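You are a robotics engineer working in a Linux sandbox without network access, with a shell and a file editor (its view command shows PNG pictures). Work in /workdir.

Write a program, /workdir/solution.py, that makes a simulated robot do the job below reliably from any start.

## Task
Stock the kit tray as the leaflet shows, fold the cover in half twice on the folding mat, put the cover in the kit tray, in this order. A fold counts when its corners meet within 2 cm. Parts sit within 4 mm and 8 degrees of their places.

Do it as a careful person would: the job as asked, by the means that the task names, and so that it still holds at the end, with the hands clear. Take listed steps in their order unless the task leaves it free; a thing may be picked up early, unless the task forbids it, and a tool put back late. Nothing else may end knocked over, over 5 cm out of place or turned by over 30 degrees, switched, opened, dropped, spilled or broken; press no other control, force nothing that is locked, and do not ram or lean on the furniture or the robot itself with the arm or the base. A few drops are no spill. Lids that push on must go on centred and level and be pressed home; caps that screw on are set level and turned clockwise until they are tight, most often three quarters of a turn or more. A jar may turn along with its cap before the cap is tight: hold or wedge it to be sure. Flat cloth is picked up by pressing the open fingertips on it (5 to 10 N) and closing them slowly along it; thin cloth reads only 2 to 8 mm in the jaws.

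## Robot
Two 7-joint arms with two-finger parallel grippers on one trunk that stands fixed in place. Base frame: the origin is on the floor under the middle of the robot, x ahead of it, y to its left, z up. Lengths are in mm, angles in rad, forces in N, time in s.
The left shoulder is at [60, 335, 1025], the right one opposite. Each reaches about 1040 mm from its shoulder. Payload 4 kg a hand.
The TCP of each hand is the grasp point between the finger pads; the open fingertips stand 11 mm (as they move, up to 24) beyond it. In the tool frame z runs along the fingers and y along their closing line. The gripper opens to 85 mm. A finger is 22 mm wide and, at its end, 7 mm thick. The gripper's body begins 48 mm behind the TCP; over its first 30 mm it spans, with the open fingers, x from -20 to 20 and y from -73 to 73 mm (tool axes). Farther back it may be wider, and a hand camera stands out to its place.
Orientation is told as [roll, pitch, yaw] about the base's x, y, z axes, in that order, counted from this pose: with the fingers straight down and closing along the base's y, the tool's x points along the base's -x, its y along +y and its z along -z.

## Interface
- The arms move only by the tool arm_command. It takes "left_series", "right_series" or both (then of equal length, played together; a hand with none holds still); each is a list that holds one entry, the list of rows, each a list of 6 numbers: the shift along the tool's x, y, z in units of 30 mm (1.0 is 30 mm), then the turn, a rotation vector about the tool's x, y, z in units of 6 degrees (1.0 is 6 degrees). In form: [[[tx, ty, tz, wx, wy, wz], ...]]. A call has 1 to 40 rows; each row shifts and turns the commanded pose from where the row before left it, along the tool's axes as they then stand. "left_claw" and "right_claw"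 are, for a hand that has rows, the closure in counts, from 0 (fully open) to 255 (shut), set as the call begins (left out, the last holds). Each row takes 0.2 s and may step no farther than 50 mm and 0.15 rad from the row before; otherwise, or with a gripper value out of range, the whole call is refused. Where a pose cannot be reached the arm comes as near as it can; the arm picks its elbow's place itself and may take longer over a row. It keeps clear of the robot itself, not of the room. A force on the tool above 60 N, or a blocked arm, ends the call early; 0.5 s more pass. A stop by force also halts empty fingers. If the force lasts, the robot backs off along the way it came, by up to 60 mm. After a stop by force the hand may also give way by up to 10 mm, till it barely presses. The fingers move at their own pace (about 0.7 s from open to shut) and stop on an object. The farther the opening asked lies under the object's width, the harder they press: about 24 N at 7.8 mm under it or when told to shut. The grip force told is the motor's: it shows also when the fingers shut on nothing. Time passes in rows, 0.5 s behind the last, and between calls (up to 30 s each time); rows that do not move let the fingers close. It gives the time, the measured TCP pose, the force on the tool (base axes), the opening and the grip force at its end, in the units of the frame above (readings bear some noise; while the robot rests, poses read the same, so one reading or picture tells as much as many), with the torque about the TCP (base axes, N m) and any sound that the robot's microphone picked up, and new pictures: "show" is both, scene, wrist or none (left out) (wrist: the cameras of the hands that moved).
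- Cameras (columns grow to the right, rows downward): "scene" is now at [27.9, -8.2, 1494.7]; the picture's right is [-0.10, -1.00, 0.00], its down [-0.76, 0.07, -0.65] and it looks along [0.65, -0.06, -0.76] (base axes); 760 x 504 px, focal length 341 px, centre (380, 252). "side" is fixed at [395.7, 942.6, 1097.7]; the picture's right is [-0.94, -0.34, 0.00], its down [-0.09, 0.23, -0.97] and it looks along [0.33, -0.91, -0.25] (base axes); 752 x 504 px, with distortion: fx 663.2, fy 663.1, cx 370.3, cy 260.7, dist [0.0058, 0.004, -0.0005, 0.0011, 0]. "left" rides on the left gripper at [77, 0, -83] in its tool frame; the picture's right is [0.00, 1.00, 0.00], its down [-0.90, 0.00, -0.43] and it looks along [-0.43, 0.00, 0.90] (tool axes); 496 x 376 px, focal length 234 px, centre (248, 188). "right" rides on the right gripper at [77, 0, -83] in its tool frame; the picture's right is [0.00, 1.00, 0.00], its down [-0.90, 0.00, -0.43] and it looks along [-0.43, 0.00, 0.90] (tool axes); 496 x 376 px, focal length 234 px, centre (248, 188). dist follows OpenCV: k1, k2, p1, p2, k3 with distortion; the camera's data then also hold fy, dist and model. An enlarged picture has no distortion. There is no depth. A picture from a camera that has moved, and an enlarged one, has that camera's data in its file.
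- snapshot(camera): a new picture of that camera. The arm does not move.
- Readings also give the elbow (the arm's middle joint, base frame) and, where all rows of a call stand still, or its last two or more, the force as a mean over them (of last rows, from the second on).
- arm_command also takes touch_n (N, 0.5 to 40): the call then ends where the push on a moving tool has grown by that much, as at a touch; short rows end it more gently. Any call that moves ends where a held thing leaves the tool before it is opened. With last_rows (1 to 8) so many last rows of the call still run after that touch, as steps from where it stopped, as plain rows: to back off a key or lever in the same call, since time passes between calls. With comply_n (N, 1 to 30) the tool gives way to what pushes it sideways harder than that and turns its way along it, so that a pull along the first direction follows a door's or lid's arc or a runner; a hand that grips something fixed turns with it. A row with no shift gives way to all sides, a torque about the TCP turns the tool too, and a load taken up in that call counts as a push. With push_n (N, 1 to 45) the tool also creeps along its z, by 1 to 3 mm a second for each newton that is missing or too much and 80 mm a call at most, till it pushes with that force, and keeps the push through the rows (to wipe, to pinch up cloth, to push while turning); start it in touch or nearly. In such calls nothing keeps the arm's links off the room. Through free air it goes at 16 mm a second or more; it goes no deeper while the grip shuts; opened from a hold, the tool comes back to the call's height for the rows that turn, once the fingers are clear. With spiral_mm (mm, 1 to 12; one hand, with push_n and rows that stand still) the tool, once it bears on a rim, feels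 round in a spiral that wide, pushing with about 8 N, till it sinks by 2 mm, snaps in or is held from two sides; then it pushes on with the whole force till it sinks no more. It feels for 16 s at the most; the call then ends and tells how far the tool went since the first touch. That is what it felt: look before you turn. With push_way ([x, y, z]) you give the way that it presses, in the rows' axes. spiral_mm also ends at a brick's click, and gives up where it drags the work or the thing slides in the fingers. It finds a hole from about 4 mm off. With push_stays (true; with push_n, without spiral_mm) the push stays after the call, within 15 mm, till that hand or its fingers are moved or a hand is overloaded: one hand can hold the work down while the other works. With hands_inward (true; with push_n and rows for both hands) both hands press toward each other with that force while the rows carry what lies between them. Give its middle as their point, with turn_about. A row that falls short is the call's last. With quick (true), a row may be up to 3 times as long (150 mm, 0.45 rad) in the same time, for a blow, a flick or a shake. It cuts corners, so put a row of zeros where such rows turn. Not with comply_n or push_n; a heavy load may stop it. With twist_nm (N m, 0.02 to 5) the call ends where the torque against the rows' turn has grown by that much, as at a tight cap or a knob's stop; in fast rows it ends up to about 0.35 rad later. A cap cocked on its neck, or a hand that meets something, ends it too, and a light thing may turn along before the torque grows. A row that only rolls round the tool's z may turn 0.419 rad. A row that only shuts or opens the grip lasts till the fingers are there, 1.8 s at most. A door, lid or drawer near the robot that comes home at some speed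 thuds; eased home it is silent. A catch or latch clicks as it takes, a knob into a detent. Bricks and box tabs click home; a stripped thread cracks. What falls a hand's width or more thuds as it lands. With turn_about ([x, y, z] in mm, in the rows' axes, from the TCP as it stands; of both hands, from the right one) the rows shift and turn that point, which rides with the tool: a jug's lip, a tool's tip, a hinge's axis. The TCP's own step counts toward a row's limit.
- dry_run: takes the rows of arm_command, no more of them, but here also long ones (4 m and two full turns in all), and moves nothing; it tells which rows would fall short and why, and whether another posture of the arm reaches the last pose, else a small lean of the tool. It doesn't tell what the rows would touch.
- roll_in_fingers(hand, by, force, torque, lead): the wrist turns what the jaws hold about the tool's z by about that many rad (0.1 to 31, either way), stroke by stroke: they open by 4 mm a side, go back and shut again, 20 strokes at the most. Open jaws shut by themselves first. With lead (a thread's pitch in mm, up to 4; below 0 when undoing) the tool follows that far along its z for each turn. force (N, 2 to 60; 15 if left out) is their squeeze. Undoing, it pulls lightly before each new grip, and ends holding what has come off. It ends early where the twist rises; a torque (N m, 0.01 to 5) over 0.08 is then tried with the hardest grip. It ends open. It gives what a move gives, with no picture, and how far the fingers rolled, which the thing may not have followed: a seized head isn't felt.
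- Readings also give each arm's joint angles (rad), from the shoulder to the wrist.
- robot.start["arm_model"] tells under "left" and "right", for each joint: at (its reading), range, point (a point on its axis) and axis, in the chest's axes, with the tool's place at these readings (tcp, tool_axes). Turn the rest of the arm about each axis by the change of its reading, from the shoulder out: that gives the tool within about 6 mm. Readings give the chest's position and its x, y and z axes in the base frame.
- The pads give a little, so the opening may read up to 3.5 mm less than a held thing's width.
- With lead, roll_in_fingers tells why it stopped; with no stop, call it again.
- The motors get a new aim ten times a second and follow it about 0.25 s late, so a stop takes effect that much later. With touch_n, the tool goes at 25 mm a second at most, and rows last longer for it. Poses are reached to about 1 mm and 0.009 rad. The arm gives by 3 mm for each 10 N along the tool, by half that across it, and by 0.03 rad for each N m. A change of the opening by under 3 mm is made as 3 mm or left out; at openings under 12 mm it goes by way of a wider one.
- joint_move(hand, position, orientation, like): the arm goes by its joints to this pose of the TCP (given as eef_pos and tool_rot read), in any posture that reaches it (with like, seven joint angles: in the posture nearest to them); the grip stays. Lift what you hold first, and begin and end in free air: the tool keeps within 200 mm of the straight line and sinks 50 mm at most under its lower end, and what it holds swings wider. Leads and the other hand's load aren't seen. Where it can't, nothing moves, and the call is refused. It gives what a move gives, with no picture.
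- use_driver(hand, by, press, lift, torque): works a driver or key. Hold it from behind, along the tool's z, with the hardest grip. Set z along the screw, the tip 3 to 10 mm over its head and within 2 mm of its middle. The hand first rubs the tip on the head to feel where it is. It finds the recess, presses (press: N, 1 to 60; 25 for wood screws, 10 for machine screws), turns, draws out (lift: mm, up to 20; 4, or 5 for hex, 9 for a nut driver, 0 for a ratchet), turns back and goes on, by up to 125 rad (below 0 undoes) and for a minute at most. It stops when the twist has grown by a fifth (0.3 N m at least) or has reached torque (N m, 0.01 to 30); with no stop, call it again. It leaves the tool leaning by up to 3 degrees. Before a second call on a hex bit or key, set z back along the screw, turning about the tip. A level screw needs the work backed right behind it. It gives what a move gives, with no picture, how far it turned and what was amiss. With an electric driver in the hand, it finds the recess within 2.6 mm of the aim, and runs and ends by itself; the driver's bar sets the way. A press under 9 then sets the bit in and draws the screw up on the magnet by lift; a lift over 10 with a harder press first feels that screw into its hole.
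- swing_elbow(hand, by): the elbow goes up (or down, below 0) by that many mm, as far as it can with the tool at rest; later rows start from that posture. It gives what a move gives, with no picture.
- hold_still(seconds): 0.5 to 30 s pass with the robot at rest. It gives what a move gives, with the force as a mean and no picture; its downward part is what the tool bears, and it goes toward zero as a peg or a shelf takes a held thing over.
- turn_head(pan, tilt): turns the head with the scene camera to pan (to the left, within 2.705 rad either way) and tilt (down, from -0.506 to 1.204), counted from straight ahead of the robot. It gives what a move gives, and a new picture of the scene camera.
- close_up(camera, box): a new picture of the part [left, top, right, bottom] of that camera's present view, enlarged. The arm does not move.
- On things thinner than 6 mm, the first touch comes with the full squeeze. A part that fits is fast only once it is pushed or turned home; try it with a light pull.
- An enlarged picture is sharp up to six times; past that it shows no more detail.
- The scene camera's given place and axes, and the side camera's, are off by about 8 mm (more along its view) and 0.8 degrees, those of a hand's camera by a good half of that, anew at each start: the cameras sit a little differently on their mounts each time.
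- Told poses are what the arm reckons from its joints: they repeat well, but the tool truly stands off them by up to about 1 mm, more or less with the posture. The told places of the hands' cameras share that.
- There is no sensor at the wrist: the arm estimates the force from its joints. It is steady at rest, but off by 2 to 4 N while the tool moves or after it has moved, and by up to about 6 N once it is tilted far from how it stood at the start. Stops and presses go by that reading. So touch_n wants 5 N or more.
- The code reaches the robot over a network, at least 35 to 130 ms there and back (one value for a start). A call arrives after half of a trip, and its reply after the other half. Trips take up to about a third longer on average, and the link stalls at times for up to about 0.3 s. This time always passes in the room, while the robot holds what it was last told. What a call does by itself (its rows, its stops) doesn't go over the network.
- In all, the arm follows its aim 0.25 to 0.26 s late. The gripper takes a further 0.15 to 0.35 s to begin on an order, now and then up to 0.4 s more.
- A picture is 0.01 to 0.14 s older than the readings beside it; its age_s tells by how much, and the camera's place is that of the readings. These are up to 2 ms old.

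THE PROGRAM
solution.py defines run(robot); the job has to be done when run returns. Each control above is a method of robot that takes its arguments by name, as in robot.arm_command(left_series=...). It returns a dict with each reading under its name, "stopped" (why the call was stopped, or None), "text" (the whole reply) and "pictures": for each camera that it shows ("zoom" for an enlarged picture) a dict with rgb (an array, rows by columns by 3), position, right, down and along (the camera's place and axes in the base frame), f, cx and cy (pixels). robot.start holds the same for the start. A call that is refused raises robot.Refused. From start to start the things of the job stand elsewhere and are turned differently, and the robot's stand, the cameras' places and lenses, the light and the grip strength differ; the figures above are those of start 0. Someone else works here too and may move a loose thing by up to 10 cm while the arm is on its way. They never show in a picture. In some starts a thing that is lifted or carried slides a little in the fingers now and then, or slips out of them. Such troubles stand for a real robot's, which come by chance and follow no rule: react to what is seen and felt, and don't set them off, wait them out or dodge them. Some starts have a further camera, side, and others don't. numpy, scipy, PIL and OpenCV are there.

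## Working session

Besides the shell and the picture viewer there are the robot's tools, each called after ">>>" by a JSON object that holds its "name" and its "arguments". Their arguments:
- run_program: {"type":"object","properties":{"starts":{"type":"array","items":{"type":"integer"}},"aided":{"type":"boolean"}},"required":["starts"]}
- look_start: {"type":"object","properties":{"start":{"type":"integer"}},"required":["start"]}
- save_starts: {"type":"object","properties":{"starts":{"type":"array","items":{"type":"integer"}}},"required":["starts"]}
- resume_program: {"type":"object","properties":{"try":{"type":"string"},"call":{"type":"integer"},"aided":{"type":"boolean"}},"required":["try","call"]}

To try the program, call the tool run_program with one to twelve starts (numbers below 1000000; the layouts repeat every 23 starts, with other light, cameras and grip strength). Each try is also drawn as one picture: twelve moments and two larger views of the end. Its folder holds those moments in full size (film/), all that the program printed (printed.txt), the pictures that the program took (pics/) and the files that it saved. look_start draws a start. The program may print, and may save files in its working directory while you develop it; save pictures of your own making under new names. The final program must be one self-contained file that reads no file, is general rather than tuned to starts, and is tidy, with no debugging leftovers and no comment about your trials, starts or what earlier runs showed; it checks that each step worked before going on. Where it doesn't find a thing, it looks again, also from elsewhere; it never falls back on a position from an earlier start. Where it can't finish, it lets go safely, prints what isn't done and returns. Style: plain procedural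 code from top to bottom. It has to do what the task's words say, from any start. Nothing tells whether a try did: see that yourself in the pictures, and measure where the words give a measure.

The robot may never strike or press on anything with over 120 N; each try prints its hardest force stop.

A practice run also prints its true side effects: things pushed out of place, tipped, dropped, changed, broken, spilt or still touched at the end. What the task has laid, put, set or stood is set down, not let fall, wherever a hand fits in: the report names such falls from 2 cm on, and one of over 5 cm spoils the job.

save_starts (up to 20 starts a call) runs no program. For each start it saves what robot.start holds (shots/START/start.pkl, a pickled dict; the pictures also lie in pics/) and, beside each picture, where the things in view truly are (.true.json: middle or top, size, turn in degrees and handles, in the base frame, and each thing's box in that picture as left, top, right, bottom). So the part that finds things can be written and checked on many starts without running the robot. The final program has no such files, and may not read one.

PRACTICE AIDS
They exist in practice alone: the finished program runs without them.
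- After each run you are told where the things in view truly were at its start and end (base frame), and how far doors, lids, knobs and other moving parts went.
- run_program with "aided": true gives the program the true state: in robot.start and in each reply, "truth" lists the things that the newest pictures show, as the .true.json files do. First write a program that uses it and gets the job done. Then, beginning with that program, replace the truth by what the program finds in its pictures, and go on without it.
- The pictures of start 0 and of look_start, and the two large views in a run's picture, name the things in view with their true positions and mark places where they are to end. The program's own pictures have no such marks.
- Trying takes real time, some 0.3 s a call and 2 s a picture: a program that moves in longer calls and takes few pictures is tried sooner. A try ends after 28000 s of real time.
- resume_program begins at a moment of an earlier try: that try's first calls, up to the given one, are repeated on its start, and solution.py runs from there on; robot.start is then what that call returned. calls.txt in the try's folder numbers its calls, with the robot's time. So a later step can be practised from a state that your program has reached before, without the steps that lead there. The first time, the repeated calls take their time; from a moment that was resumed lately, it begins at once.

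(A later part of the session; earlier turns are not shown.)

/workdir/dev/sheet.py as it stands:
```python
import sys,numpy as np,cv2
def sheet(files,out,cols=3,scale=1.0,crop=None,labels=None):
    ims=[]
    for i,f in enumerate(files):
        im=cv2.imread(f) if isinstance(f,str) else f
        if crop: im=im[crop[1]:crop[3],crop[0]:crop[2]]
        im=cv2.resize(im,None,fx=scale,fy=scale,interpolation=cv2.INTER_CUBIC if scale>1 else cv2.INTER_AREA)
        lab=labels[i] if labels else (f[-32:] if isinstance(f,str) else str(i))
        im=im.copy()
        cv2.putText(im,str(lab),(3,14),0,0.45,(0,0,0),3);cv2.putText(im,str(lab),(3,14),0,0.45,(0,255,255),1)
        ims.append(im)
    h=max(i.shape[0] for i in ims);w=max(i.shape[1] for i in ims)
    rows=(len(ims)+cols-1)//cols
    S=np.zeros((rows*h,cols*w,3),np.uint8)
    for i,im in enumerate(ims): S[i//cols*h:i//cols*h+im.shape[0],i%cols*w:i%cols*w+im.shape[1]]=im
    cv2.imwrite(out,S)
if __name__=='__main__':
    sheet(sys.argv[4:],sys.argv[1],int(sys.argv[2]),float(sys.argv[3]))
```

```bash
cd /workdir; python3 - <<'E'
import sys,glob; sys.path.insert(0,'dev')
from sheet import sheet
import cv2
f=[]
for s in (0,5,6,8): f+=sorted(glob.glob(f'runs/005_start{s}/pics/*_left.png'))[1:5]
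sheet(f,'view/a.png',4,0.75,labels=['']*16)
f=[]
for s in (0,5,6,8): f+=[cv2.imread(x)[:,250:510] for x in sorted(glob.glob(f'runs/005_start{s}/pics/*_zoom.png'))]
sheet(f,'view/b.png',8,0.85)
E
```

```text
(no output)
```

View /workdir/view/a.png

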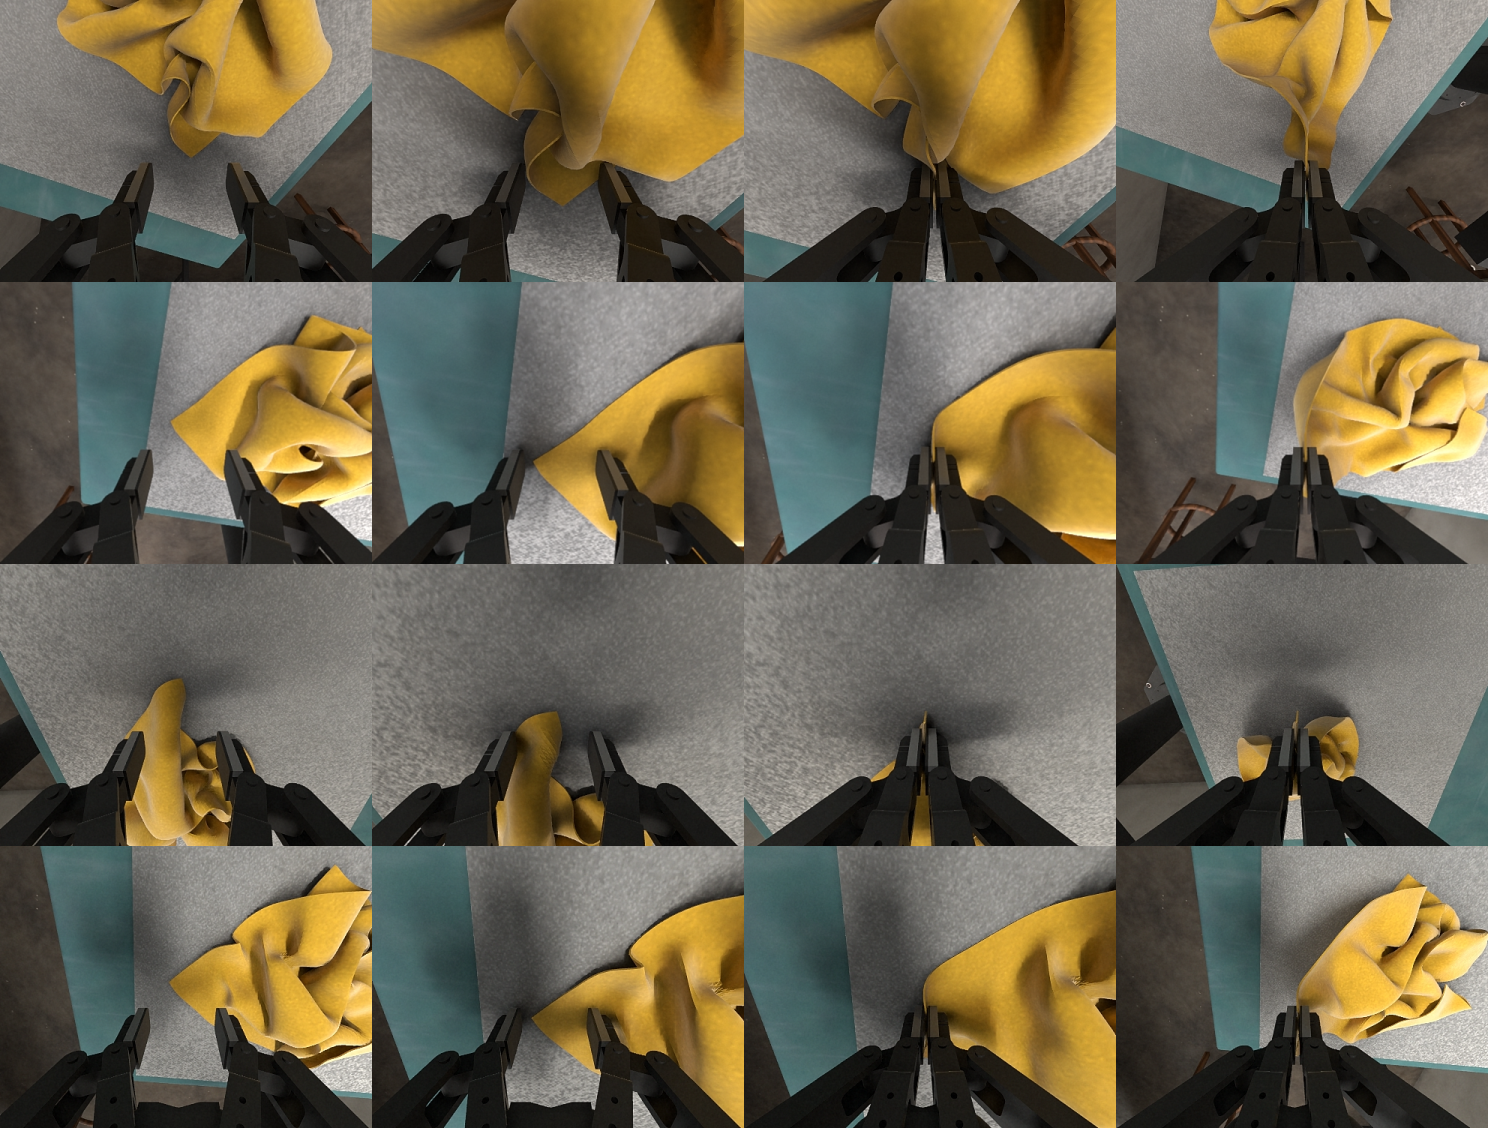

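View /workdir/view/b.png

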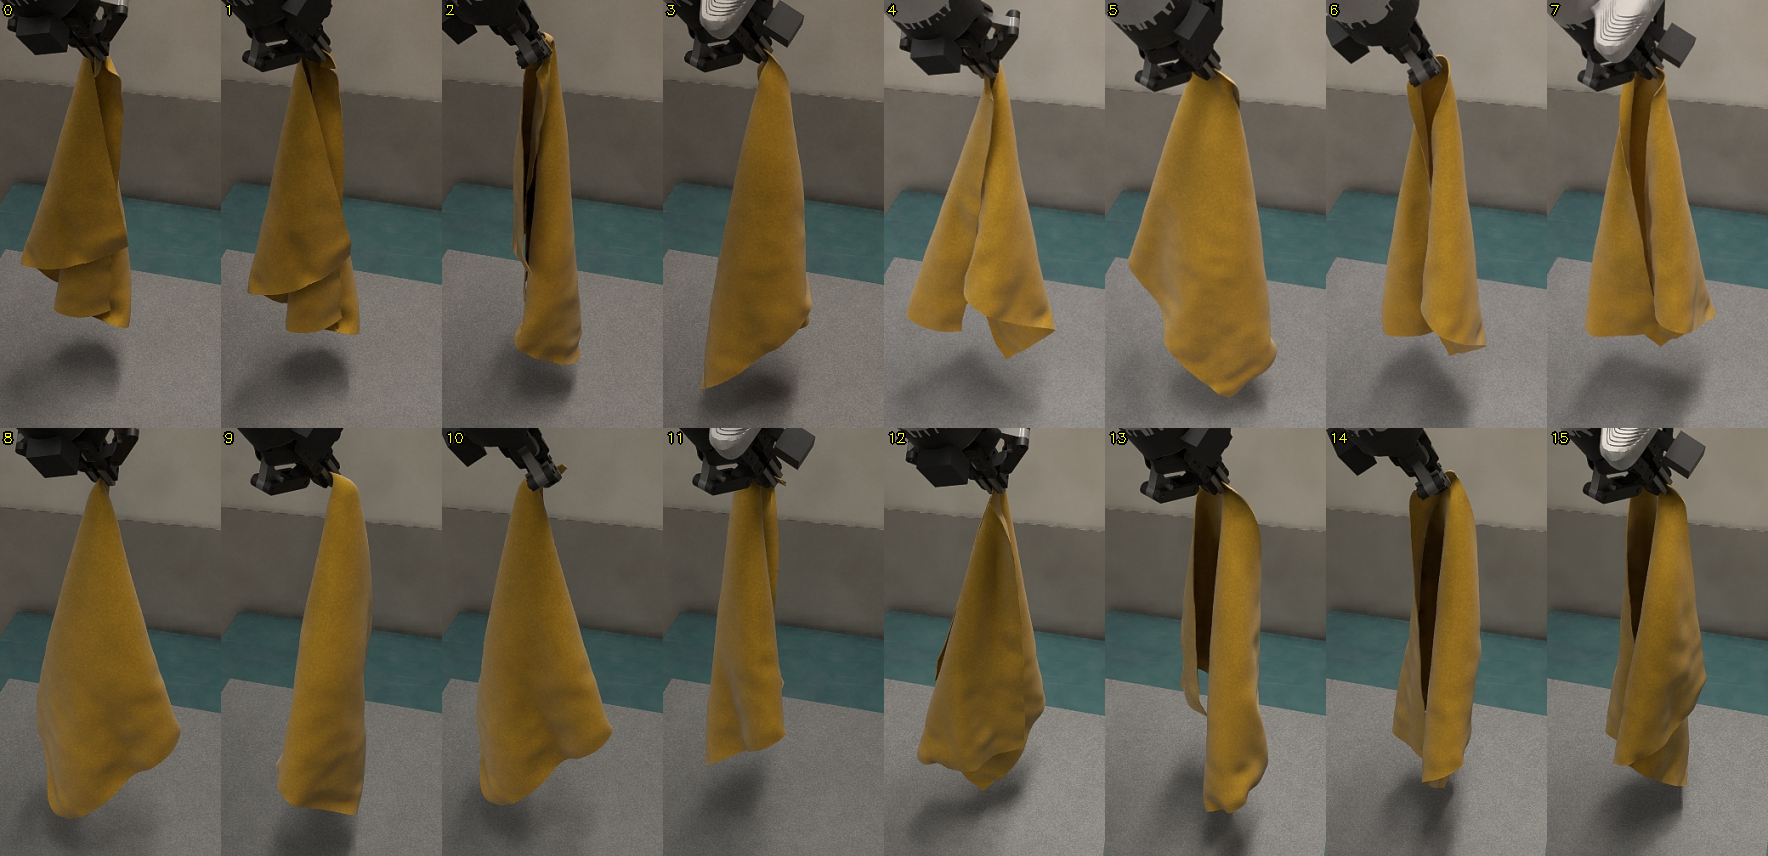

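```bash
cd /workdir; cat > dev/motion.py <<'E'
import numpy as np
import cv2
from scipy.spatial.transform import Rotation

UP = np.array([0.0, 0.0, 1.0])
HAND_DOWN = np.diag([-1.0, 1.0, -1.0])
SHOULDER = {"left": np.array([60.0, 335.0, 1025.0]), "right": np.array([60.0, -335.0, 1025.0])}
UPPER_ARM, FOREARM, WRIST_TO_TCP = 421.0, 314.4, 309.5
now = {}
room = {}


def vec(*values):
    return np.array(values, float)


def norm(v):
    return float(np.linalg.norm(v))


def unit(v):
    return np.asarray(v, float) / max(norm(v), 1e-9)


def heading(angle):
    return vec(np.cos(angle), np.sin(angle))


def bearing(v):
    return float(np.arctan2(v[1], v[0]))


def wrap(angle, period=2 * np.pi):
    return (angle + period / 2) % period - period / 2


def turn(rotvec):
    return cv2.Rodrigues(np.array(rotvec, float))[0]


def axes(pose):
    return turn([pose[5], -pose[4], 0]) @ turn([0, 0, pose[3]]) @ HAND_DOWN


def home_yaw(hand):
    return np.pi if hand == "left" else -np.pi


def measured(hand):
    return (np.array(now[hand + "_eef_pos"], float),
            Rotation.from_euler("xyz", now[hand + "_tool_rot"]).as_matrix() @ HAND_DOWN)


def here(hand):
    place, frame = measured(hand)
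    lean = unit(frame[:2, 2]) * np.arccos(np.clip(-frame[2, 2], -1, 1))
    upright = turn([-lean[1], lean[0], 0]) @ frame
    middle = 0.85 * home_yaw(hand)
    return np.r_[place, middle + wrap(bearing(-upright[:, 0]) - middle), lean]


def opening(hand):
    return now[hand + "_gripper_width"]


def tip_length(width):
    return np.sqrt(57.7 ** 2 - (width / 2 - 5.2) ** 2) - 33.0


def counts(width):
    return int(np.clip(round(255 * (1 - width / 85.0)), 0, 255))


def yaw_for(hand, closing):
    return home_yaw(hand) + wrap(closing - np.pi / 2 - home_yaw(hand), np.pi)


def within_reach(hand, pose, stretch=722.0):
    wrist = pose[:3] - WRIST_TO_TCP * axes(pose)[:, 2] - SHOULDER[hand]
    span = norm(wrist)
    if not 300 < span < stretch:
        return False
    along = wrist / span
    at_wrist = np.arccos((span ** 2 + FOREARM ** 2 - UPPER_ARM ** 2) / (2 * span * FOREARM))
    forearm = np.cos(at_wrist) * along - np.sin(at_wrist) * unit(UP - along[2] * along)
    return forearm @ axes(pose)[:, 2] > np.cos(1.8)


def reaching(hand, place, yaw, way=None, least=0.0, most=1.4):
    outward = unit((place - SHOULDER[hand])[:2])
    way = outward if way is None else way * np.copysign(1, way @ outward)
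    for lean in np.arange(least, most, 0.02):
        pose = np.r_[place, yaw, lean * way]
        if within_reach(hand, pose):
            return pose
    return None


def arm_frames(hand, joints):
    model = room["arm_model"][hand]
    frame, shift, points, lines = np.eye(3), np.array(now["chest position"], float), [], []
    for point, axis, change in zip(np.array(model["point"]), model["axis"], joints - np.array(model["at"])):
        points.append(frame @ point + shift)
        lines.append(frame @ axis)
        step = turn(unit(axis) * change)
        shift, frame = shift + frame @ (point - step @ point), frame @ step
    return frame @ model["tcp"] + shift, frame @ np.transpose(model["tool_axes"]), np.array(points), np.array(lines)


def follow(hand, joints, pose):
    for _ in range(3):
        place, frame, points, lines = arm_frames(hand, joints)
        error = np.r_[(pose[:3] - place) / 1000, Rotation.from_matrix(axes(pose) @ frame.T).as_rotvec()]
        jacobian = np.r_[np.cross(lines, place - points).T / 1000, lines.T]
        joints = joints + jacobian.T @ np.linalg.solve(jacobian @ jacobian.T + 1e-4 * np.eye(6), error)
    return joints


def elbow_sag(hand, joints):
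    points = arm_frames(hand, joints)[2]
    along = unit(points[5] - points[1])
    elbow = points[3] - points[1]
    elbow -= (elbow @ along) * along
    return (unit(UP - along[2] * along) * norm(elbow) - elbow)[2], points[3]


def rows_before_elbow_strays(hand, path):
    joints = np.array(now[hand + "_joint angles"], float)
    for done, pose in enumerate(path):
        joints = follow(hand, joints, pose)
        sag, elbow = elbow_sag(hand, joints)
        if sag > 110 or (sag > 8 and elbow[1] < room["wall"] + 120):
            return done
    return len(path)


def note(reply):
    now.update(reply)
    return reply


def rows_along(hand, path):
    place, frame = measured(hand)
    rows = []
    for pose in path:
        spin = Rotation.from_matrix(frame.T @ axes(pose)).as_rotvec()
        rows.append(np.r_[frame.T @ (pose[:3] - place) / 30, np.degrees(spin) / 6].tolist())
        place, frame = pose[:3], axes(pose)
    return rows


def move(robot, goals, step=45.0, rest=0, grip=None, **options):
    goals = {hand: np.atleast_2d(poses) for hand, poses in goals.items()}
    paths = {hand: [here(hand)] for hand in goals}
    for leg in range(max(len(poses) for poses in goals.values())):
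        changes = {hand: poses[min(leg, len(poses) - 1)] - paths[hand][-1] for hand, poses in goals.items()}
        count = 1 + int(max(max(norm(c[:3]) / step, (abs(c[3]) + norm(c[4:])) / 0.14) for c in changes.values()))
        for hand, change in changes.items():
            paths[hand] += list(paths[hand][-1] + np.outer(np.arange(1, count + 1) / count, change))
    paths = {hand: path[1:] + [path[-1]] * rest for hand, path in paths.items()}
    options.update({hand + "_claw": counts(width) for hand, width in (grip or {}).items()})
    raised = False
    while True:
        clear = {hand: rows_before_elbow_strays(hand, path[:40]) for hand, path in paths.items()}
        left = len(next(iter(paths.values())))
        count = min(clear.values())
        if not raised and count < min(left, 40):
            for hand in paths:
                if clear[hand] < min(left, 40) and elbow_sag(hand, now[hand + "_joint angles"])[0] > 3:
                    note(robot.swing_elbow(hand=hand, by=300))
            raised = True
            continue
        count = max(count, 1)
        series = {hand + "_series": [rows_along(hand, path[:count])] for hand, path in paths.items()}
        reply = note(robot.arm_command(**series, **options))
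        if reply["stopped"] or count == left:
            return reply
        paths, raised = {hand: path[count:] for hand, path in paths.items()}, False


def stay(robot, hands, rows, grip=None, **options):
    options.update({hand + "_claw": counts(width) for hand, width in (grip or {}).items()})
    return note(robot.arm_command(**{hand + "_series": [[[0.0] * 6] * rows] for hand in hands}, **options))


def spin(robot, yaws, grip=None):
    changes = {hand: yaw - here(hand)[3] for hand, yaw in yaws.items()}
    count = 1 + int(max(abs(change) for change in changes.values()) / 0.4)
    options = {hand + "_claw": counts(width) for hand, width in (grip or {}).items()}
    options.update({hand + "_series": [[[0, 0, 0, 0, 0, -np.degrees(change) / 6 / count]] * count]
                    for hand, change in changes.items()})
    return note(robot.arm_command(**options))


def shifted(pose, x=0.0, y=0.0, z=0.0):
    return pose + vec(x, y, z, 0, 0, 0)
E
cat > dev/dbg.py <<'E'


import time as _time, pickle as _pickle, json as _json
np.set_printoptions(precision=2, suppress=True, linewidth=220)
_D = {'n': 0, 'truth': {}}
def LOG(*a):
    with open('log.txt', 'a') as f: print(*a, file=f)
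def cover():
    return _D['truth'].get('cover')
class Spy:
    def __init__(s, robot):
        s._r = robot; s.start = robot.start; s.Refused = robot.Refused
        for t in robot.start.get('truth') or []: _D['truth'][t['name']] = t
    def __getattr__(s, name):
        def call(**kw):
            _D['n'] += 1
            r = getattr(s._r, name)(**kw)
            hs = [h for h in ('left', 'right') if h + '_series' in kw or kw.get('hand') == h]
            o = {k: (round(v, 2) if isinstance(v, float) else v) for k, v in kw.items() if not k.endswith('_series') and k != 'push_way'}
            n = [len(kw[k][0]) for k in kw if k.endswith('_series')][:1]
            LOG('#%d' % _D['n'], r.get('t', ''), name[:5], *n, *['%s=%s' % a for a in o.items()], *['|%s %s r%s F%s w%s e%d' % (h[0], r[h + '_eef_pos'], np.round(r[h + '_tool_rot'], 2).tolist(), r[h + '_force'], r[h + '_gripper_width'], r[h + '_elbow'][1]) for h in hs if h + '_eef_pos' in r])
            if hs:
                for l in r['text'].split('\n'):
                    if not l.startswith(('t:', 'left_', 'right_', 'chest', 'head', 'left joints', 'right joints')): LOG('   !', l)
            for t in r.get('truth') or []: _D['truth'][t['name']] = t
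            _D['all'] = r.get('truth')
            c = cover()
            if c and c['own_corners'] != _D.get('lastc'):
                _D['lastc'] = c['own_corners']
                LOG('      cover', np.array(c['own_corners']).astype(int).tolist(), c['lies_open'], c['top_z'])
            if r.get('pictures'):
                with open('calls.jsonl', 'a') as f:
                    print(_json.dumps({'n': _D['n'], 'cams': list(r['pictures']), 'truth': r.get('truth'), 'tag': _D.get('tag'), 'now': {k: v for k, v in {**now, **r}.items() if k.startswith(('left_', 'right_'))}}), file=f)
            return r
        return call
def TAG(*a):
    _D['tag'] = ' '.join(map(str, a)); LOG('==', *a)
E
cat > dev/exp_common.py <<'E'


def project(p, X):
    d = np.asarray(X, float) - p['position']
    z = d @ p['along']
    return np.stack([p['cx'] + p['f'] * (d @ p['right']) / z, p['cy'] + p['f'] * (d @ p['down']) / z], -1)
def zoom(robot, X):
    p = room['scene']
    uv = project(p, X)
    a, b = np.maximum(uv.min(0), 0), np.minimum(uv.max(0), p['rgb'].shape[1::-1])
    return robot.close_up(camera='scene', box=[int(a[0]), int(a[1]), int(b[0]), int(b[1])])['pictures']['zoom']
def look(robot):
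    m = room['m']
    return zoom(robot, [[x, m + y, 742] for x in (480, 980) for y in (-350, 330)])
def setup(robot):
    note(robot.start)
    room['arm_model'] = robot.start['arm_model']
    robot.snapshot(camera='scene')
    T = _D['truth']
    if 'folding mat' in T: room['m'] = T['folding mat']['top'][1]
    else: room['m'] = T['kit tray'].get('centre', T['kit tray'].get('top'))[1] + 540
    room['wall'] = room['m'] - 877
    room['scene'] = note(robot.turn_head(pan=float(np.arctan2(room['m'] - 30, 690)), tilt=0.83))['pictures']['scene']
def pinch_pose(hand, tip, outward, inset=10, width=40):
    best = None
    for off in (0, 0.2, -0.2, 0.4, -0.4, 0.6, -0.6, 0.8, -0.8, 1.1, -1.1, 1.4, -1.4):
        a = bearing(outward) + off
        g = np.r_[tip[:2] - outward * (inset + 8 * abs(off)), 742 + 24]
        yaw = yaw_for(hand, a)
        p = reaching(hand, g + 60 * UP, yaw, way=heading(a + np.pi / 2), most=0.8)
        if p is None: continue
        cost = abs(off) + 1.5 * norm(p[4:])
        if best is None or cost < best[0]:
            lean = norm(p[4:]); z = axes(p)[:, 2]
            p[:3] = np.r_[g[:2], 742 + 11 * np.sin(lean)] - z * tip_length(width)
            best = cost, p
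    return best[1]
def pinch(robot, poses, width=40, force=7, show='wrist'):
    far = {h: p[3] for h, p in poses.items() if abs(p[3] - here(h)[3]) > 0.8}
    if far: spin(robot, far)
    move(robot, {h: [shifted(p, z=max(60, min(here(h)[2] - p[2], 110))), shifted(p, z=60)] for h, p in poses.items()}, grip={h: width for h in poses})
    move(robot, {h: shifted(p, z=4) for h, p in poses.items()}, step=30)
    for h, p in poses.items():
        way = (axes(p).T @ -UP).tolist()
        stay(robot, [h], 2, push_n=force, push_way=way)
        stay(robot, [h], 4, grip={h: 0}, push_n=force, push_way=way, show=show)
def park(robot, hands=('left', 'right')):
    P = {'left': vec(430, 600, 1000, np.pi, 0, 0), 'right': vec(480, -300, 1000, -np.pi, 0, 0)}
    move(robot, {h: P[h] for h in hands})
def release(robot, hands, width=40):
    stay(robot, hands, 3, grip={h: width for h in hands})
    move(robot, {h: reaching(h, here(h)[:3] + 110 * UP, here(h)[3]) for h in hands})
def corners(): return np.array(cover()['own_corners'])
def R_(h, x, y, z, yaw, **k):
    p = reaching(h, vec(x, y, z), yaw, **k)
    assert p is not None, (h, x, y, z)
    return p
E
cat > dev/mk.sh <<'E'
#!/bin/bash
cd /workdir; cat "$@" > solution.py; python3 -m py_compile solution.py; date
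E
chmod +x dev/mk.sh
cat > dev/exp2.py <<'E'


def run(robot):
    robot = Spy(robot); setup(robot); m = room['m']
    spin(robot, {'left': np.pi, 'right': -np.pi})
    park(robot); look(robot)
    C = corners(); mid = np.array(cover()['centre'])
    k = np.argmax(np.linalg.norm((C - mid)[:, :2], axis=1))
    TAG('pinch A', k)
    pinch(robot, {'left': pinch_pose('left', C[k], unit((C[k] - mid)[:2]))})
    yaw = here('left')[3]
    y0 = min(m - 230, 20)
    move(robot, {'left': [R_('left', *(here('left')[:3] + 150 * UP), yaw), R_('left', 620, y0 + 60, 1290, np.pi)]}, rest=5)
    TAG('lay')
    move(robot, {'left': [R_('left', 620, y0 - 10, 1250, np.pi), R_('left', 620, y0 + 150, 1130, np.pi), R_('left', 620, y0 + 380, 920, np.pi), R_('left', 620, y0 + 520, 800, np.pi)]}, step=35)
    look(robot)
    C = corners(); c = C[(k + 2) % 4]
    TAG('pinch C')
    pinch(robot, {'right': pinch_pose('right', c, unit((c - here('left')[:3])[:2]))})
    yc = (here('left')[1] + here('right')[1]) / 2
    yl, yr = here('left')[3], here('right')[3]
    def both(x, z, half, yl, yr): return R_('left', x, yc + half, z, yl), R_('right', x, yc - half, z, yr)
    def carry(W, **kw): move(robot, {'left': [w[0] for w in W], 'right': [w[1] for w in W]}, **kw)
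    TAG('diagonal')
    carry([both(640, 900, 205, yl, yr), both(780, 1060, 215, np.pi, -np.pi)], rest=4)
    zoom(robot, [[780, yc + y, z] for y in (-280, 280) for z in (1100, 740)])
    carry([both(800, 1010, 215, np.pi, -np.pi), both(700, 900, 215, np.pi, -np.pi), both(600, 810, 215, np.pi, -np.pi), both(560, 780, 215, np.pi, -np.pi)], step=30)
    release(robot, ['left', 'right'])
    park(robot); look(robot)
    C = corners()
    j = min(((k + 1) % 4, (k + 3) % 4), key=lambda j: C[j][1])
    TAG('pinch A and', j)
    a, b, c = C[k][:2], C[j][:2], C[(k + 2) % 4][:2]
    pinch(robot, {'left': pinch_pose('left', a, unit(unit(a - b) + unit(a - c))), 'right': pinch_pose('right', b, unit(unit(b - a) + unit(b - c)))})
    yl, yr = here('left')[3], here('right')[3]
    move(robot, {h: R_(h, *(here(h)[:3] + 100 * UP), here(h)[3]) for h in ('left', 'right')})
    yc = m - 30
    TAG('edge')
    carry([both(720, 1100, 170, yl, yr), both(820, 1100, 178, yl, yr)], rest=4)
    zoom(robot, [[820, yc + y, z] for y in (-280, 280) for z in (1140, 740)])
    carry([both(850, 1060, 178, yl, yr), both(740, 940, 178, yl, yr), both(620, 830, 178, yl, yr), both(550, 778, 178, yl, yr)], step=30)
    release(robot, ['left', 'right'])
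    park(robot); look(robot)
    print('calls', _D['n'])
E
dev/mk.sh dev/motion.py dev/dbg.py dev/exp_common.py dev/exp2.py
```

```text
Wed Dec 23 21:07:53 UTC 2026
```

>>> {"name": "run_program", "arguments": {"starts": [0,5,6,9], "aided": true}}

```text
start 0: the program ran to its end; ended at 83 s after 38 calls; force stops 0; side effects: none; picture: runs/006_start0/film.png
truly, at the start (base frame, mm): thread spool middle [547.0, -353.0, 773.0], turned 141.0 degrees; webbing coil middle [675.0, -124.0, 752.0], turned -157.0 degrees; piping reel middle [575.0, -138.0, 752.0], turned -118.0 degrees; webbing coil middle [545.0, -474.0, 752.0], turned -28.0 degrees; piping reel middle [551.0, -230.0, 752.0], turned 92.0 degrees; tack box middle [592.0, -597.0, 762.0], turned 103.0 degrees; cover middle [692.0, 199.0, 764.0], its own corners [[776.0, 234.0, 743.0], [728.0, 108.0, 743.0], [747.0, 175.0, 790.0], [626.0, 341.0, 748.0]], 23% lying open; kit tray top [818.0, -348.0, 744.0], turned -90.0 degrees; kit tray middle [778.0, -348.0, 765.0], turned -90.0 degrees
truly, at the end (base frame, mm): thread spool middle [547.0, -353.0, 773.0], turned 141.0 degrees; webbing coil middle [675.0, -124.0, 752.0], turned -157.0 degrees; piping reel middle [575.0, -138.0, 752.0], turned -118.0 degrees; webbing coil middle [545.0, -474.0, 752.0], turned -28.0 degrees; piping reel middle [551.0, -230.0, 752.0], turned 92.0 degrees; tack box middle [592.0, -597.0, 762.0], turned 103.0 degrees; cover middle [591.0, 83.0, 753.0], its own corners [[672.0, 35.0, 749.0], [742.0, -87.0, 756.0], [621.0, -3.0, 747.0], [573.0, 338.0, 760.0]], 30% lying open; folding mat top [718.0, 192.0, 742.0], turned -90.0 degrees; kit tray top [818.0, -348.0, 744.0], turned -90.0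 degrees; kit tray middle [778.0, -348.0, 765.0], turned -90.0 degrees
calls 38

start 5: the program ran to its end; ended at 83 s after 38 calls; force stops 0; side effects: none; picture: runs/006_start5/film.png
truly, at the start (base frame, mm): thread spool middle [564.0, -357.0, 773.0], turned -162.0 degrees; webbing coil middle [645.0, -83.0, 753.0], turned 154.0 degrees; piping reel middle [569.0, -175.0, 752.0], turned -106.0 degrees; webbing coil middle [586.0, -555.0, 752.0], turned 106.0 degrees; piping reel middle [550.0, -273.0, 752.0], turned -70.0 degrees; tack box middle [535.0, -439.0, 762.0], turned 150.0 degrees; cover middle [679.0, 269.0, 765.0], its own corners [[768.0, 279.0, 743.0], [693.0, 167.0, 743.0], [706.0, 221.0, 779.0], [645.0, 421.0, 743.0]], 24% lying open; folding mat top [718.0, 192.0, 742.0], turned -90.0 degrees; kit tray top [818.0, -348.0, 744.0], turned -90.0 degrees; kit tray middle [778.0, -348.0, 765.0], turned -90.0 degrees
truly, at the end (base frame, mm): thread spool middle [564.0, -357.0, 773.0], turned -162.0 degrees; webbing coil middle [645.0, -83.0, 753.0], turned 154.0 degrees; piping reel middle [569.0, -175.0, 752.0], turned -106.0 degrees; webbing coil middle [586.0, -555.0, 752.0], turned 106.0 degrees; piping reel middle [550.0, -273.0, 752.0], turned -70.0 degrees; tack box middle [535.0, -439.0, 762.0], turned 150.0 degrees; cover middle [637.0, 113.0, 750.0], its own corners [[557.0, 11.0, 748.0], [767.0, -95.0, 745.0], [820.0, 172.0, 753.0], [587.0, 302.0, 746.0]], 68% lying open; folding mat top [718.0, 192.0, 742.0], turned -90.0 degrees; kit tray top [818.0, -348.0, 744.0], turned -90.0 degrees; kit tray middle [778.0, -348.0, 765.0], turned -90.0 degrees
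calls 38

start 6: the program ran to its end; ended at 79 s after 39 calls; force stops 0; side effects: none; picture: runs/006_start6/film.png
truly, at the start (base frame, mm): thread spool middle [571.0, -280.0, 773.0], turned 165.0 degrees; webbing coil middle [546.0, -72.0, 754.0], turned 170.0 degrees; piping reel middle [564.0, -202.0, 752.0], turned 96.0 degrees; webbing coil middle [565.0, -393.0, 752.0], turned -99.0 degrees; piping reel middle [719.0, -145.0, 752.0], turned 79.0 degrees; tack box middle [615.0, -622.0, 762.0], turned 85.0 degrees; cover middle [666.0, 175.0, 764.0], its own corners [[763.0, 180.0, 743.0], [676.0, 77.0, 743.0], [688.0, 103.0, 776.0], [675.0, 334.0, 743.0]], 24% lying open; folding mat top [718.0, 192.0, 742.0], turned -90.0 degrees; kit tray top [818.0, -348.0, 744.0], turned -90.0 degrees; kit tray middle [778.0, -348.0, 765.0], turned -90.0 degrees
truly, at the end (base frame, mm): thread spool middle [571.0, -280.0, 773.0], turned 165.0 degrees; webbing coil middle [546.0, -72.0, 754.0], turned 170.0 degrees; piping reel middle [564.0, -202.0, 752.0], turned 96.0 degrees; webbing coil middle [565.0, -393.0, 752.0], turned -99.0 degrees; piping reel middle [719.0, -145.0, 752.0], turned 79.0 degrees; tack box middle [615.0, -622.0, 762.0], turned 85.0 degrees; cover middle [599.0, 112.0, 753.0], its own corners [[673.0, 68.0, 767.0], [752.0, -44.0, 745.0], [605.0, -27.0, 745.0], [553.0, 364.0, 746.0]], 31% lying open; folding mat top [718.0, 192.0, 742.0], turned -90.0 degrees; kit tray top [818.0, -348.0, 744.0], turned -90.0 degrees; kit tray middle [778.0, -348.0, 765.0], turned -90.0 degrees
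calls 39

start 9: the program crashed; ended at 46 s after 23 calls; force stops 0; side effects: none; picture: runs/006_start9/film.png
truly, at the start (base frame, mm): thread spool middle [617.0, -517.0, 773.0], turned -146.0 degrees; webbing coil middle [641.0, -26.0, 752.0], turned 90.0 degrees; piping reel middle [550.0, -13.0, 752.0], turned -76.0 degrees; webbing coil middle [538.0, -298.0, 752.0], turned 94.0 degrees; piping reel middle [573.0, -184.0, 752.0], turned -177.0 degrees; tack box middle [629.0, -442.0, 762.0], turned -70.0 degrees; cover middle [704.0, 271.0, 765.0], its own corners [[793.0, 312.0, 743.0], [772.0, 178.0, 743.0], [733.0, 254.0, 792.0], [623.0, 354.0, 743.0]], 23% lying open; folding mat top [718.0, 292.0, 742.0], turned -90.0 degrees; kit tray top [818.0, -248.0, 744.0], turned -90.0 degrees; kit tray middle [778.0, -248.0, 765.0], turned -90.0 degrees
truly, at the end (base frame, mm): thread spool middle [617.0, -517.0, 773.0], turned -146.0 degrees; webbing coil middle [641.0, -26.0, 752.0], turned 90.0 degrees; piping reel middle [550.0, -13.0, 752.0], turned -76.0 degrees; webbing coil middle [538.0, -298.0, 752.0], turned 94.0 degrees; piping reel middle [573.0, -184.0, 752.0], turned -177.0 degrees; tack box middle [629.0, -442.0, 762.0], turned -70.0 degrees; cover middle [612.0, 379.0, 747.0], its own corners [[719.0, 376.0, 748.0], [544.0, 133.0, 743.0], [782.0, 297.0, 749.0], [560.0, 567.0, 741.0]], 46% lying open; folding mat top [718.0, 292.0, 742.0], turned -90.0 degrees; kit tray top [818.0, -248.0, 744.0], turned -90.0 degrees; kit tray middle [778.0, -248.0, 765.0], turned -90.0 degrees
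Traceback (most recent call last):
  File "solution.py", line 324, in run
    pinch(robot, {'left': pinch_pose('left', a, unit(unit(a - b) + unit(a - c))), 'right': pinch_pose('right', b, unit(unit(b - a) + unit(b - c)))})
                                                                                           ~~~~~~~~~~^^^^^^^^^^^^^^^^^^^^^^^^^^^^^^^^^^^^^^^^^^^^^
  File "solution.py", line 270, in pinch_pose
    return best[1]
           ~~~~^^^
TypeError: 'NoneType' object is not subscriptable
```

```bash
cd /workdir; ls runs/006_start0; cut -c1-170 runs/006_start0/log.txt | grep -v close | head -70;  python3 - <<'E'
import sys,glob; sys.path.insert(0,'dev')
from sheet import sheet
f=[]
for s in (0,5,6,9):
    g=sorted(glob.glob(f'runs/006_start{s}/pics/*_zoom.png'))[1:]; f+=g+[g[-1]]*(5-len(g))
sheet(f,'view/a.png',5,0.48,labels=['']*20)
E
```

```text
calls.jsonl
calls.txt
film
film.png
log.txt
pics
printed.txt
solution.py
#1  snaps camera=scene
      cover [[776, 234, 743], [728, 108, 743], [747, 175, 790], [626, 341, 748]] 0.23 803.0
#2 1.5 turn_ pan=0.23 tilt=0.83
#3 4.7 arm_c 8 |l [429.9, 162.1, 1085.2] r[-0.0, 0.0, -3.14] F[0.3, -1.0, -0.9] w85.1 e132 |r [453.5, -301.3, 1047.7] r[0.0, 0.0, 3.14] F[-0.8, 0.5, -0.4] w85.1 e-262
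#4 8.1 arm_c 10 |l [432.1, 598.9, 998.3] r[0.0, 0.0, 3.14] F[-0.4, -0.7, 0.4] w85.1 e321 |r [479.1, -300.3, 999.5] r[0.0, 0.0, -3.13] F[-0.6, 0.5, -1.3] w85.1 e-243
== pinch A 3
#6 11.6 arm_c 10 left_claw=135 |l [628.8, 332.6, 825.8] r[0.0, -0.0, -2.71] F[-0.9, -0.7, -0.4] w40.0 e163
#7 12.6 arm_c 2 |l [629.6, 332.5, 769.0] r[0.0, -0.0, -2.7] F[0.1, -0.8, -0.2] w40.0 e157
      cover [[776, 234, 743], [728, 108, 743], [747, 175, 790], [627, 341, 747]] 0.23 803.0
#8 13.6 arm_c 2 push_n=7 |l [629.9, 331.9, 765.7] r[0.0, 0.0, -2.7] F[-1.6, -0.8, 6.1] w40.0 e158
#9 15.6 arm_c 4 push_n=7 show=wrist left_claw=255 |l [632.1, 329.9, 767.3] r[0.01, 0.01, -2.7] F[0.3, -2.8, 7.2] w2.6 e156
      cover [[776, 234, 743], [728, 108, 743], [747, 175, 790], [634, 331, 751]] 0.24 802.0
#10 20.2 arm_c 20 |l [624.3, 21.8, 1283.8] r[0.28, 0.46, -3.07] F[-0.2, 0.4, -1.0] w2.6 e159
      cover [[637, 71, 974], [657, -17, 755], [648, -33, 879], [634, 18, 1270]] 0.11 1279.0
== lay
#11 25.6 arm_c 24 |l [618.9, 482.7, 800.6] r[0.0, 0.0, -3.14] F[0.4, -0.5, -0.1] w2.6 e265
      cover [[639, 266, 743], [544, -3, 751], [499, 124, 749], [622, 483, 784]] 0.48 788.0
      cover [[639, 266, 743], [544, -3, 751], [499, 124, 749], [621, 484, 784]] 0.48 788.0
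== pinch C
#13 28.4 arm_c 10 right_claw=135 |r [546.7, 7.5, 825.3] r[-0.0, -0.0, 2.99] F[-0.3, -0.1, -0.4] w40.3 e-63
      cover [[639, 266, 743], [544, -3, 751], [499, 124, 749], [621, 484, 785]] 0.48 788.0
#14 29.4 arm_c 2 |r [545.7, 6.0, 768.5] r[0.0, 0.0, 2.99] F[-1.5, 0.5, 0.0] w40.3 e-52
      cover [[639, 266, 743], [545, 1, 752], [499, 124, 749], [621, 484, 785]] 0.48 788.0
#15 30.4 arm_c 2 push_n=7 |r [545.5, 7.1, 765.5] r[-0.0, 0.0, 2.99] F[-0.1, 0.8, 3.8] w41.3 e-53
      cover [[639, 266, 743], [544, 2, 750], [499, 124, 749], [621, 484, 785]] 0.48 788.0
#16 32.4 arm_c 4 push_n=7 show=wrist right_claw=255 |r [546.7, 9.4, 767.5] r[-0.01, 0.01, 2.99] F[-1.4, 2.7, 8.1] w3.2 e-53
      cover [[638, 265, 743], [547, 9, 745], [500, 123, 746], [621, 484, 785]] 0.48 787.0
== diagonal
#17 35.8 arm_c 13 |l [781.3, 459.5, 1059.2] r[-0.06, 0.29, 3.13] F[-0.2, -1.1, -1.1] w2.6 e342 |r [781.9, 29.5, 1050.8] r[-0.24, 0.44, 3.08] F[-0.3, -0.4, -0.7] w3.2 e-14
      cover [[793, 288, 780], [792, 34, 1030], [757, 193, 755], [789, 461, 1044]] 0.25 1050.0
      cover [[787, 288, 781], [792, 34, 1030], [754, 193, 756], [789, 461, 1044]] 0.25 1050.0
#19 40.1 arm_c 14 |l [561.4, 461.5, 778.1] r[0.0, 0.01, -3.14] F[0.0, -0.1, -0.5] w2.6 e238 |r [560.9, 31.4, 779.6] r[-0.0, 0.0, -3.14] F[0.0, 0.4, -1.0] w3.2 e-52
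      cover [[796, 286, 743], [561, 31, 757], [749, 183, 743], [564, 462, 761]] 0.48 772.0
#20 41.9 arm_c 3 left_claw=135 right_claw=135 |l [561.4, 461.5, 778.1] r[0.0, 0.01, -3.14] F[0.0, 0.1, -0.5] w40.3 e238 |r [560.9, 31.4, 779.5] r[-0.0, 0.0, -3.14] F[-0.1
      cover [[796, 286, 743], [559, 16, 752], [749, 183, 743], [560, 460, 772]] 0.49 772.0
#21 43.2 arm_c 3 |l [561.7, 460.7, 888.7] r[0.0, 0.0, -3.13] F[-1.5, -2.0, -1.5] w40.3 e234 |r [560.7, 31.7, 889.9] r[0.0, 0.0, -3.14] F[-1.3, 1.3, -1.6] w40.0 e-73
      cover [[796, 286, 743], [559, 16, 752], [749, 183, 743], [558, 473, 757]] 0.49 772.0
#22 46.1 arm_c 8 |l [430.8, 601.1, 1000.0] r[0.0, -0.0, 3.14] F[-0.1, 0.4, -0.5] w40.3 e318 |r [481.3, -300.4, 999.9] r[0.0, -0.0, -3.14] F[-0.6, 1.0, -1.3] w40.0 e-242
== pinch A and 2
#24 48.0 arm_c 4 |r [481.7, -300.0, 999.5] r[-0.0, 0.0, -1.9] F[-0.1, 1.1, -0.7] w40.0 e-347
#25 52.4 arm_c 15 left_claw=135 right_claw=135 |l [560.4, 463.4, 824.5] r[-0.01, 0.0, -2.86] F[0.3, 0.4, -0.3] w40.3 e226 |r [733.6, 172.2, 828.1] r[-0.0, 0.58, -1.91] F[
#26 54.1 arm_c 2 |l [560.4, 462.8, 769.5] r[0.0, -0.0, -2.85] F[0.1, -0.3, -0.1] w40.3 e228 |r [733.5, 172.3, 770.4] r[0.0, 0.58, -1.91] F[-0.2, 0.5, -0.3] w40.0 e-166
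      cover [[796, 286, 743], [559, 16, 753], [749, 183, 743], [558, 472, 756]] 0.49 771.0
#27 55.2 arm_c 2 push_n=7 |l [560.4, 462.9, 766.3] r[0.0, -0.0, -2.85] F[-2.0, -0.9, 5.6] w40.6 e229
      cover [[796, 286, 743], [559, 16, 753], [749, 183, 743], [559, 469, 759]] 0.49 771.0
#28 57.5 arm_c 4 push_n=7 show=wrist left_claw=255 |l [561.3, 462.0, 765.4] r[0.01, 0.0, -2.85] F[0.2, -2.2, 5.6] w2.9 e229
      cover [[796, 286, 743], [561, 15, 753], [751, 185, 743], [561, 462, 756]] 0.5 772.0
#29 58.5 arm_c 2 push_n=7 |r [733.5, 172.6, 767.4] r[0.0, 0.58, -1.9] F[-2.2, -1.6, 2.9] w40.3 e-167
      cover [[796, 286, 743], [561, 15, 753], [751, 185, 743], [560, 462, 756]] 0.5 772.0
#30 64.7 arm_c 4 push_n=7 show=wrist right_claw=255 |r [732.9, 175.8, 768.6] r[0.0, 0.59, -1.9] F[-3.7, 0.5, 7.0] w3.2 e-166
      cover [[803, 293, 743], [576, 16, 755], [750, 187, 743], [560, 462, 756]] 0.47 771.0
#31 66.0 arm_c 3 |l [560.3, 462.1, 861.7] r[-0.0, 0.0, -2.85] F[0.5, -1.9, -0.7] w2.6 e224 |r [732.9, 174.3, 860.3] r[0.27, 0.36, -1.85] F[-0.9, 1.4, -1.6] w3.2 e-103
      cover [[775, 238, 743], [604, 40, 756], [764, 185, 768], [560, 462, 852]] 0.32 852.0
== edge
#32 69.7 arm_c 14 |l [820.6, 338.1, 1100.7] r[0.13, 0.42, -2.82] F[-0.9, -2.8, 0.4] w2.9 e276 |r [820.0, -15.4, 1103.1] r[0.51, 0.41, -1.79] F[-1.0, 1.0, -2.2] w3.2 e-218
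      cover [[872, 48, 991], [833, -80, 862], [870, -9, 1019], [824, 338, 1092]] 0.22 1100.0
      cover [[881, 46, 992], [822, -82, 862], [871, -8, 1019], [824, 338, 1092]] 0.22 1100.0
#34 74.6 arm_c 17 |l [548.1, 338.7, 779.1] r[0.0, -0.0, -2.85] F[0.4, -4.5, 0.9] w2.9 e134 |r [552.4, -16.2, 781.0] r[0.01, 0.0, -1.9] F[2.2, 4.7, 3.0] w2.9 e-170
      cover [[673, 36, 751], [749, -85, 755], [616, 1, 760], [548, 339, 770]] 0.3 782.0
#35 77.3 arm_c 3 left_claw=135 right_claw=135 |l [548.1, 337.9, 779.6] r[0.01, -0.0, -2.85] F[0.7, -0.1, 0.0] w40.6 e137 |r [552.6, -14.7, 782.5] r[0.01, 0.01, -1.9] F[0.
      cover [[671, 35, 747], [744, -88, 754], [622, -1, 751], [551, 334, 765]] 0.31 782.0
#36 79.3 arm_c 3 |l [549.3, 340.2, 888.6] r[-0.01, -0.0, -2.85] F[0.5, -0.8, -1.0] w40.6 e139 |r [551.2, -17.0, 886.2] r[-0.0, -0.02, -1.9] F[-0.7, -0.1, -0.8] w39.7 e-18
      cover [[672, 35, 749], [742, -87, 756], [621, -3, 747], [573, 338, 760]] 0.3 781.0
#37 82.5 arm_c 9 |l [430.0, 599.1, 999.9] r[0.0, 0.0, -3.14] F[-0.8, -0.6, -0.7] w40.6 e315 |r [481.0, -300.3, 999.0] r[-0.0, -0.0, -3.13] F[-0.7, 0.5, -1.4] w39.7 e-305
```

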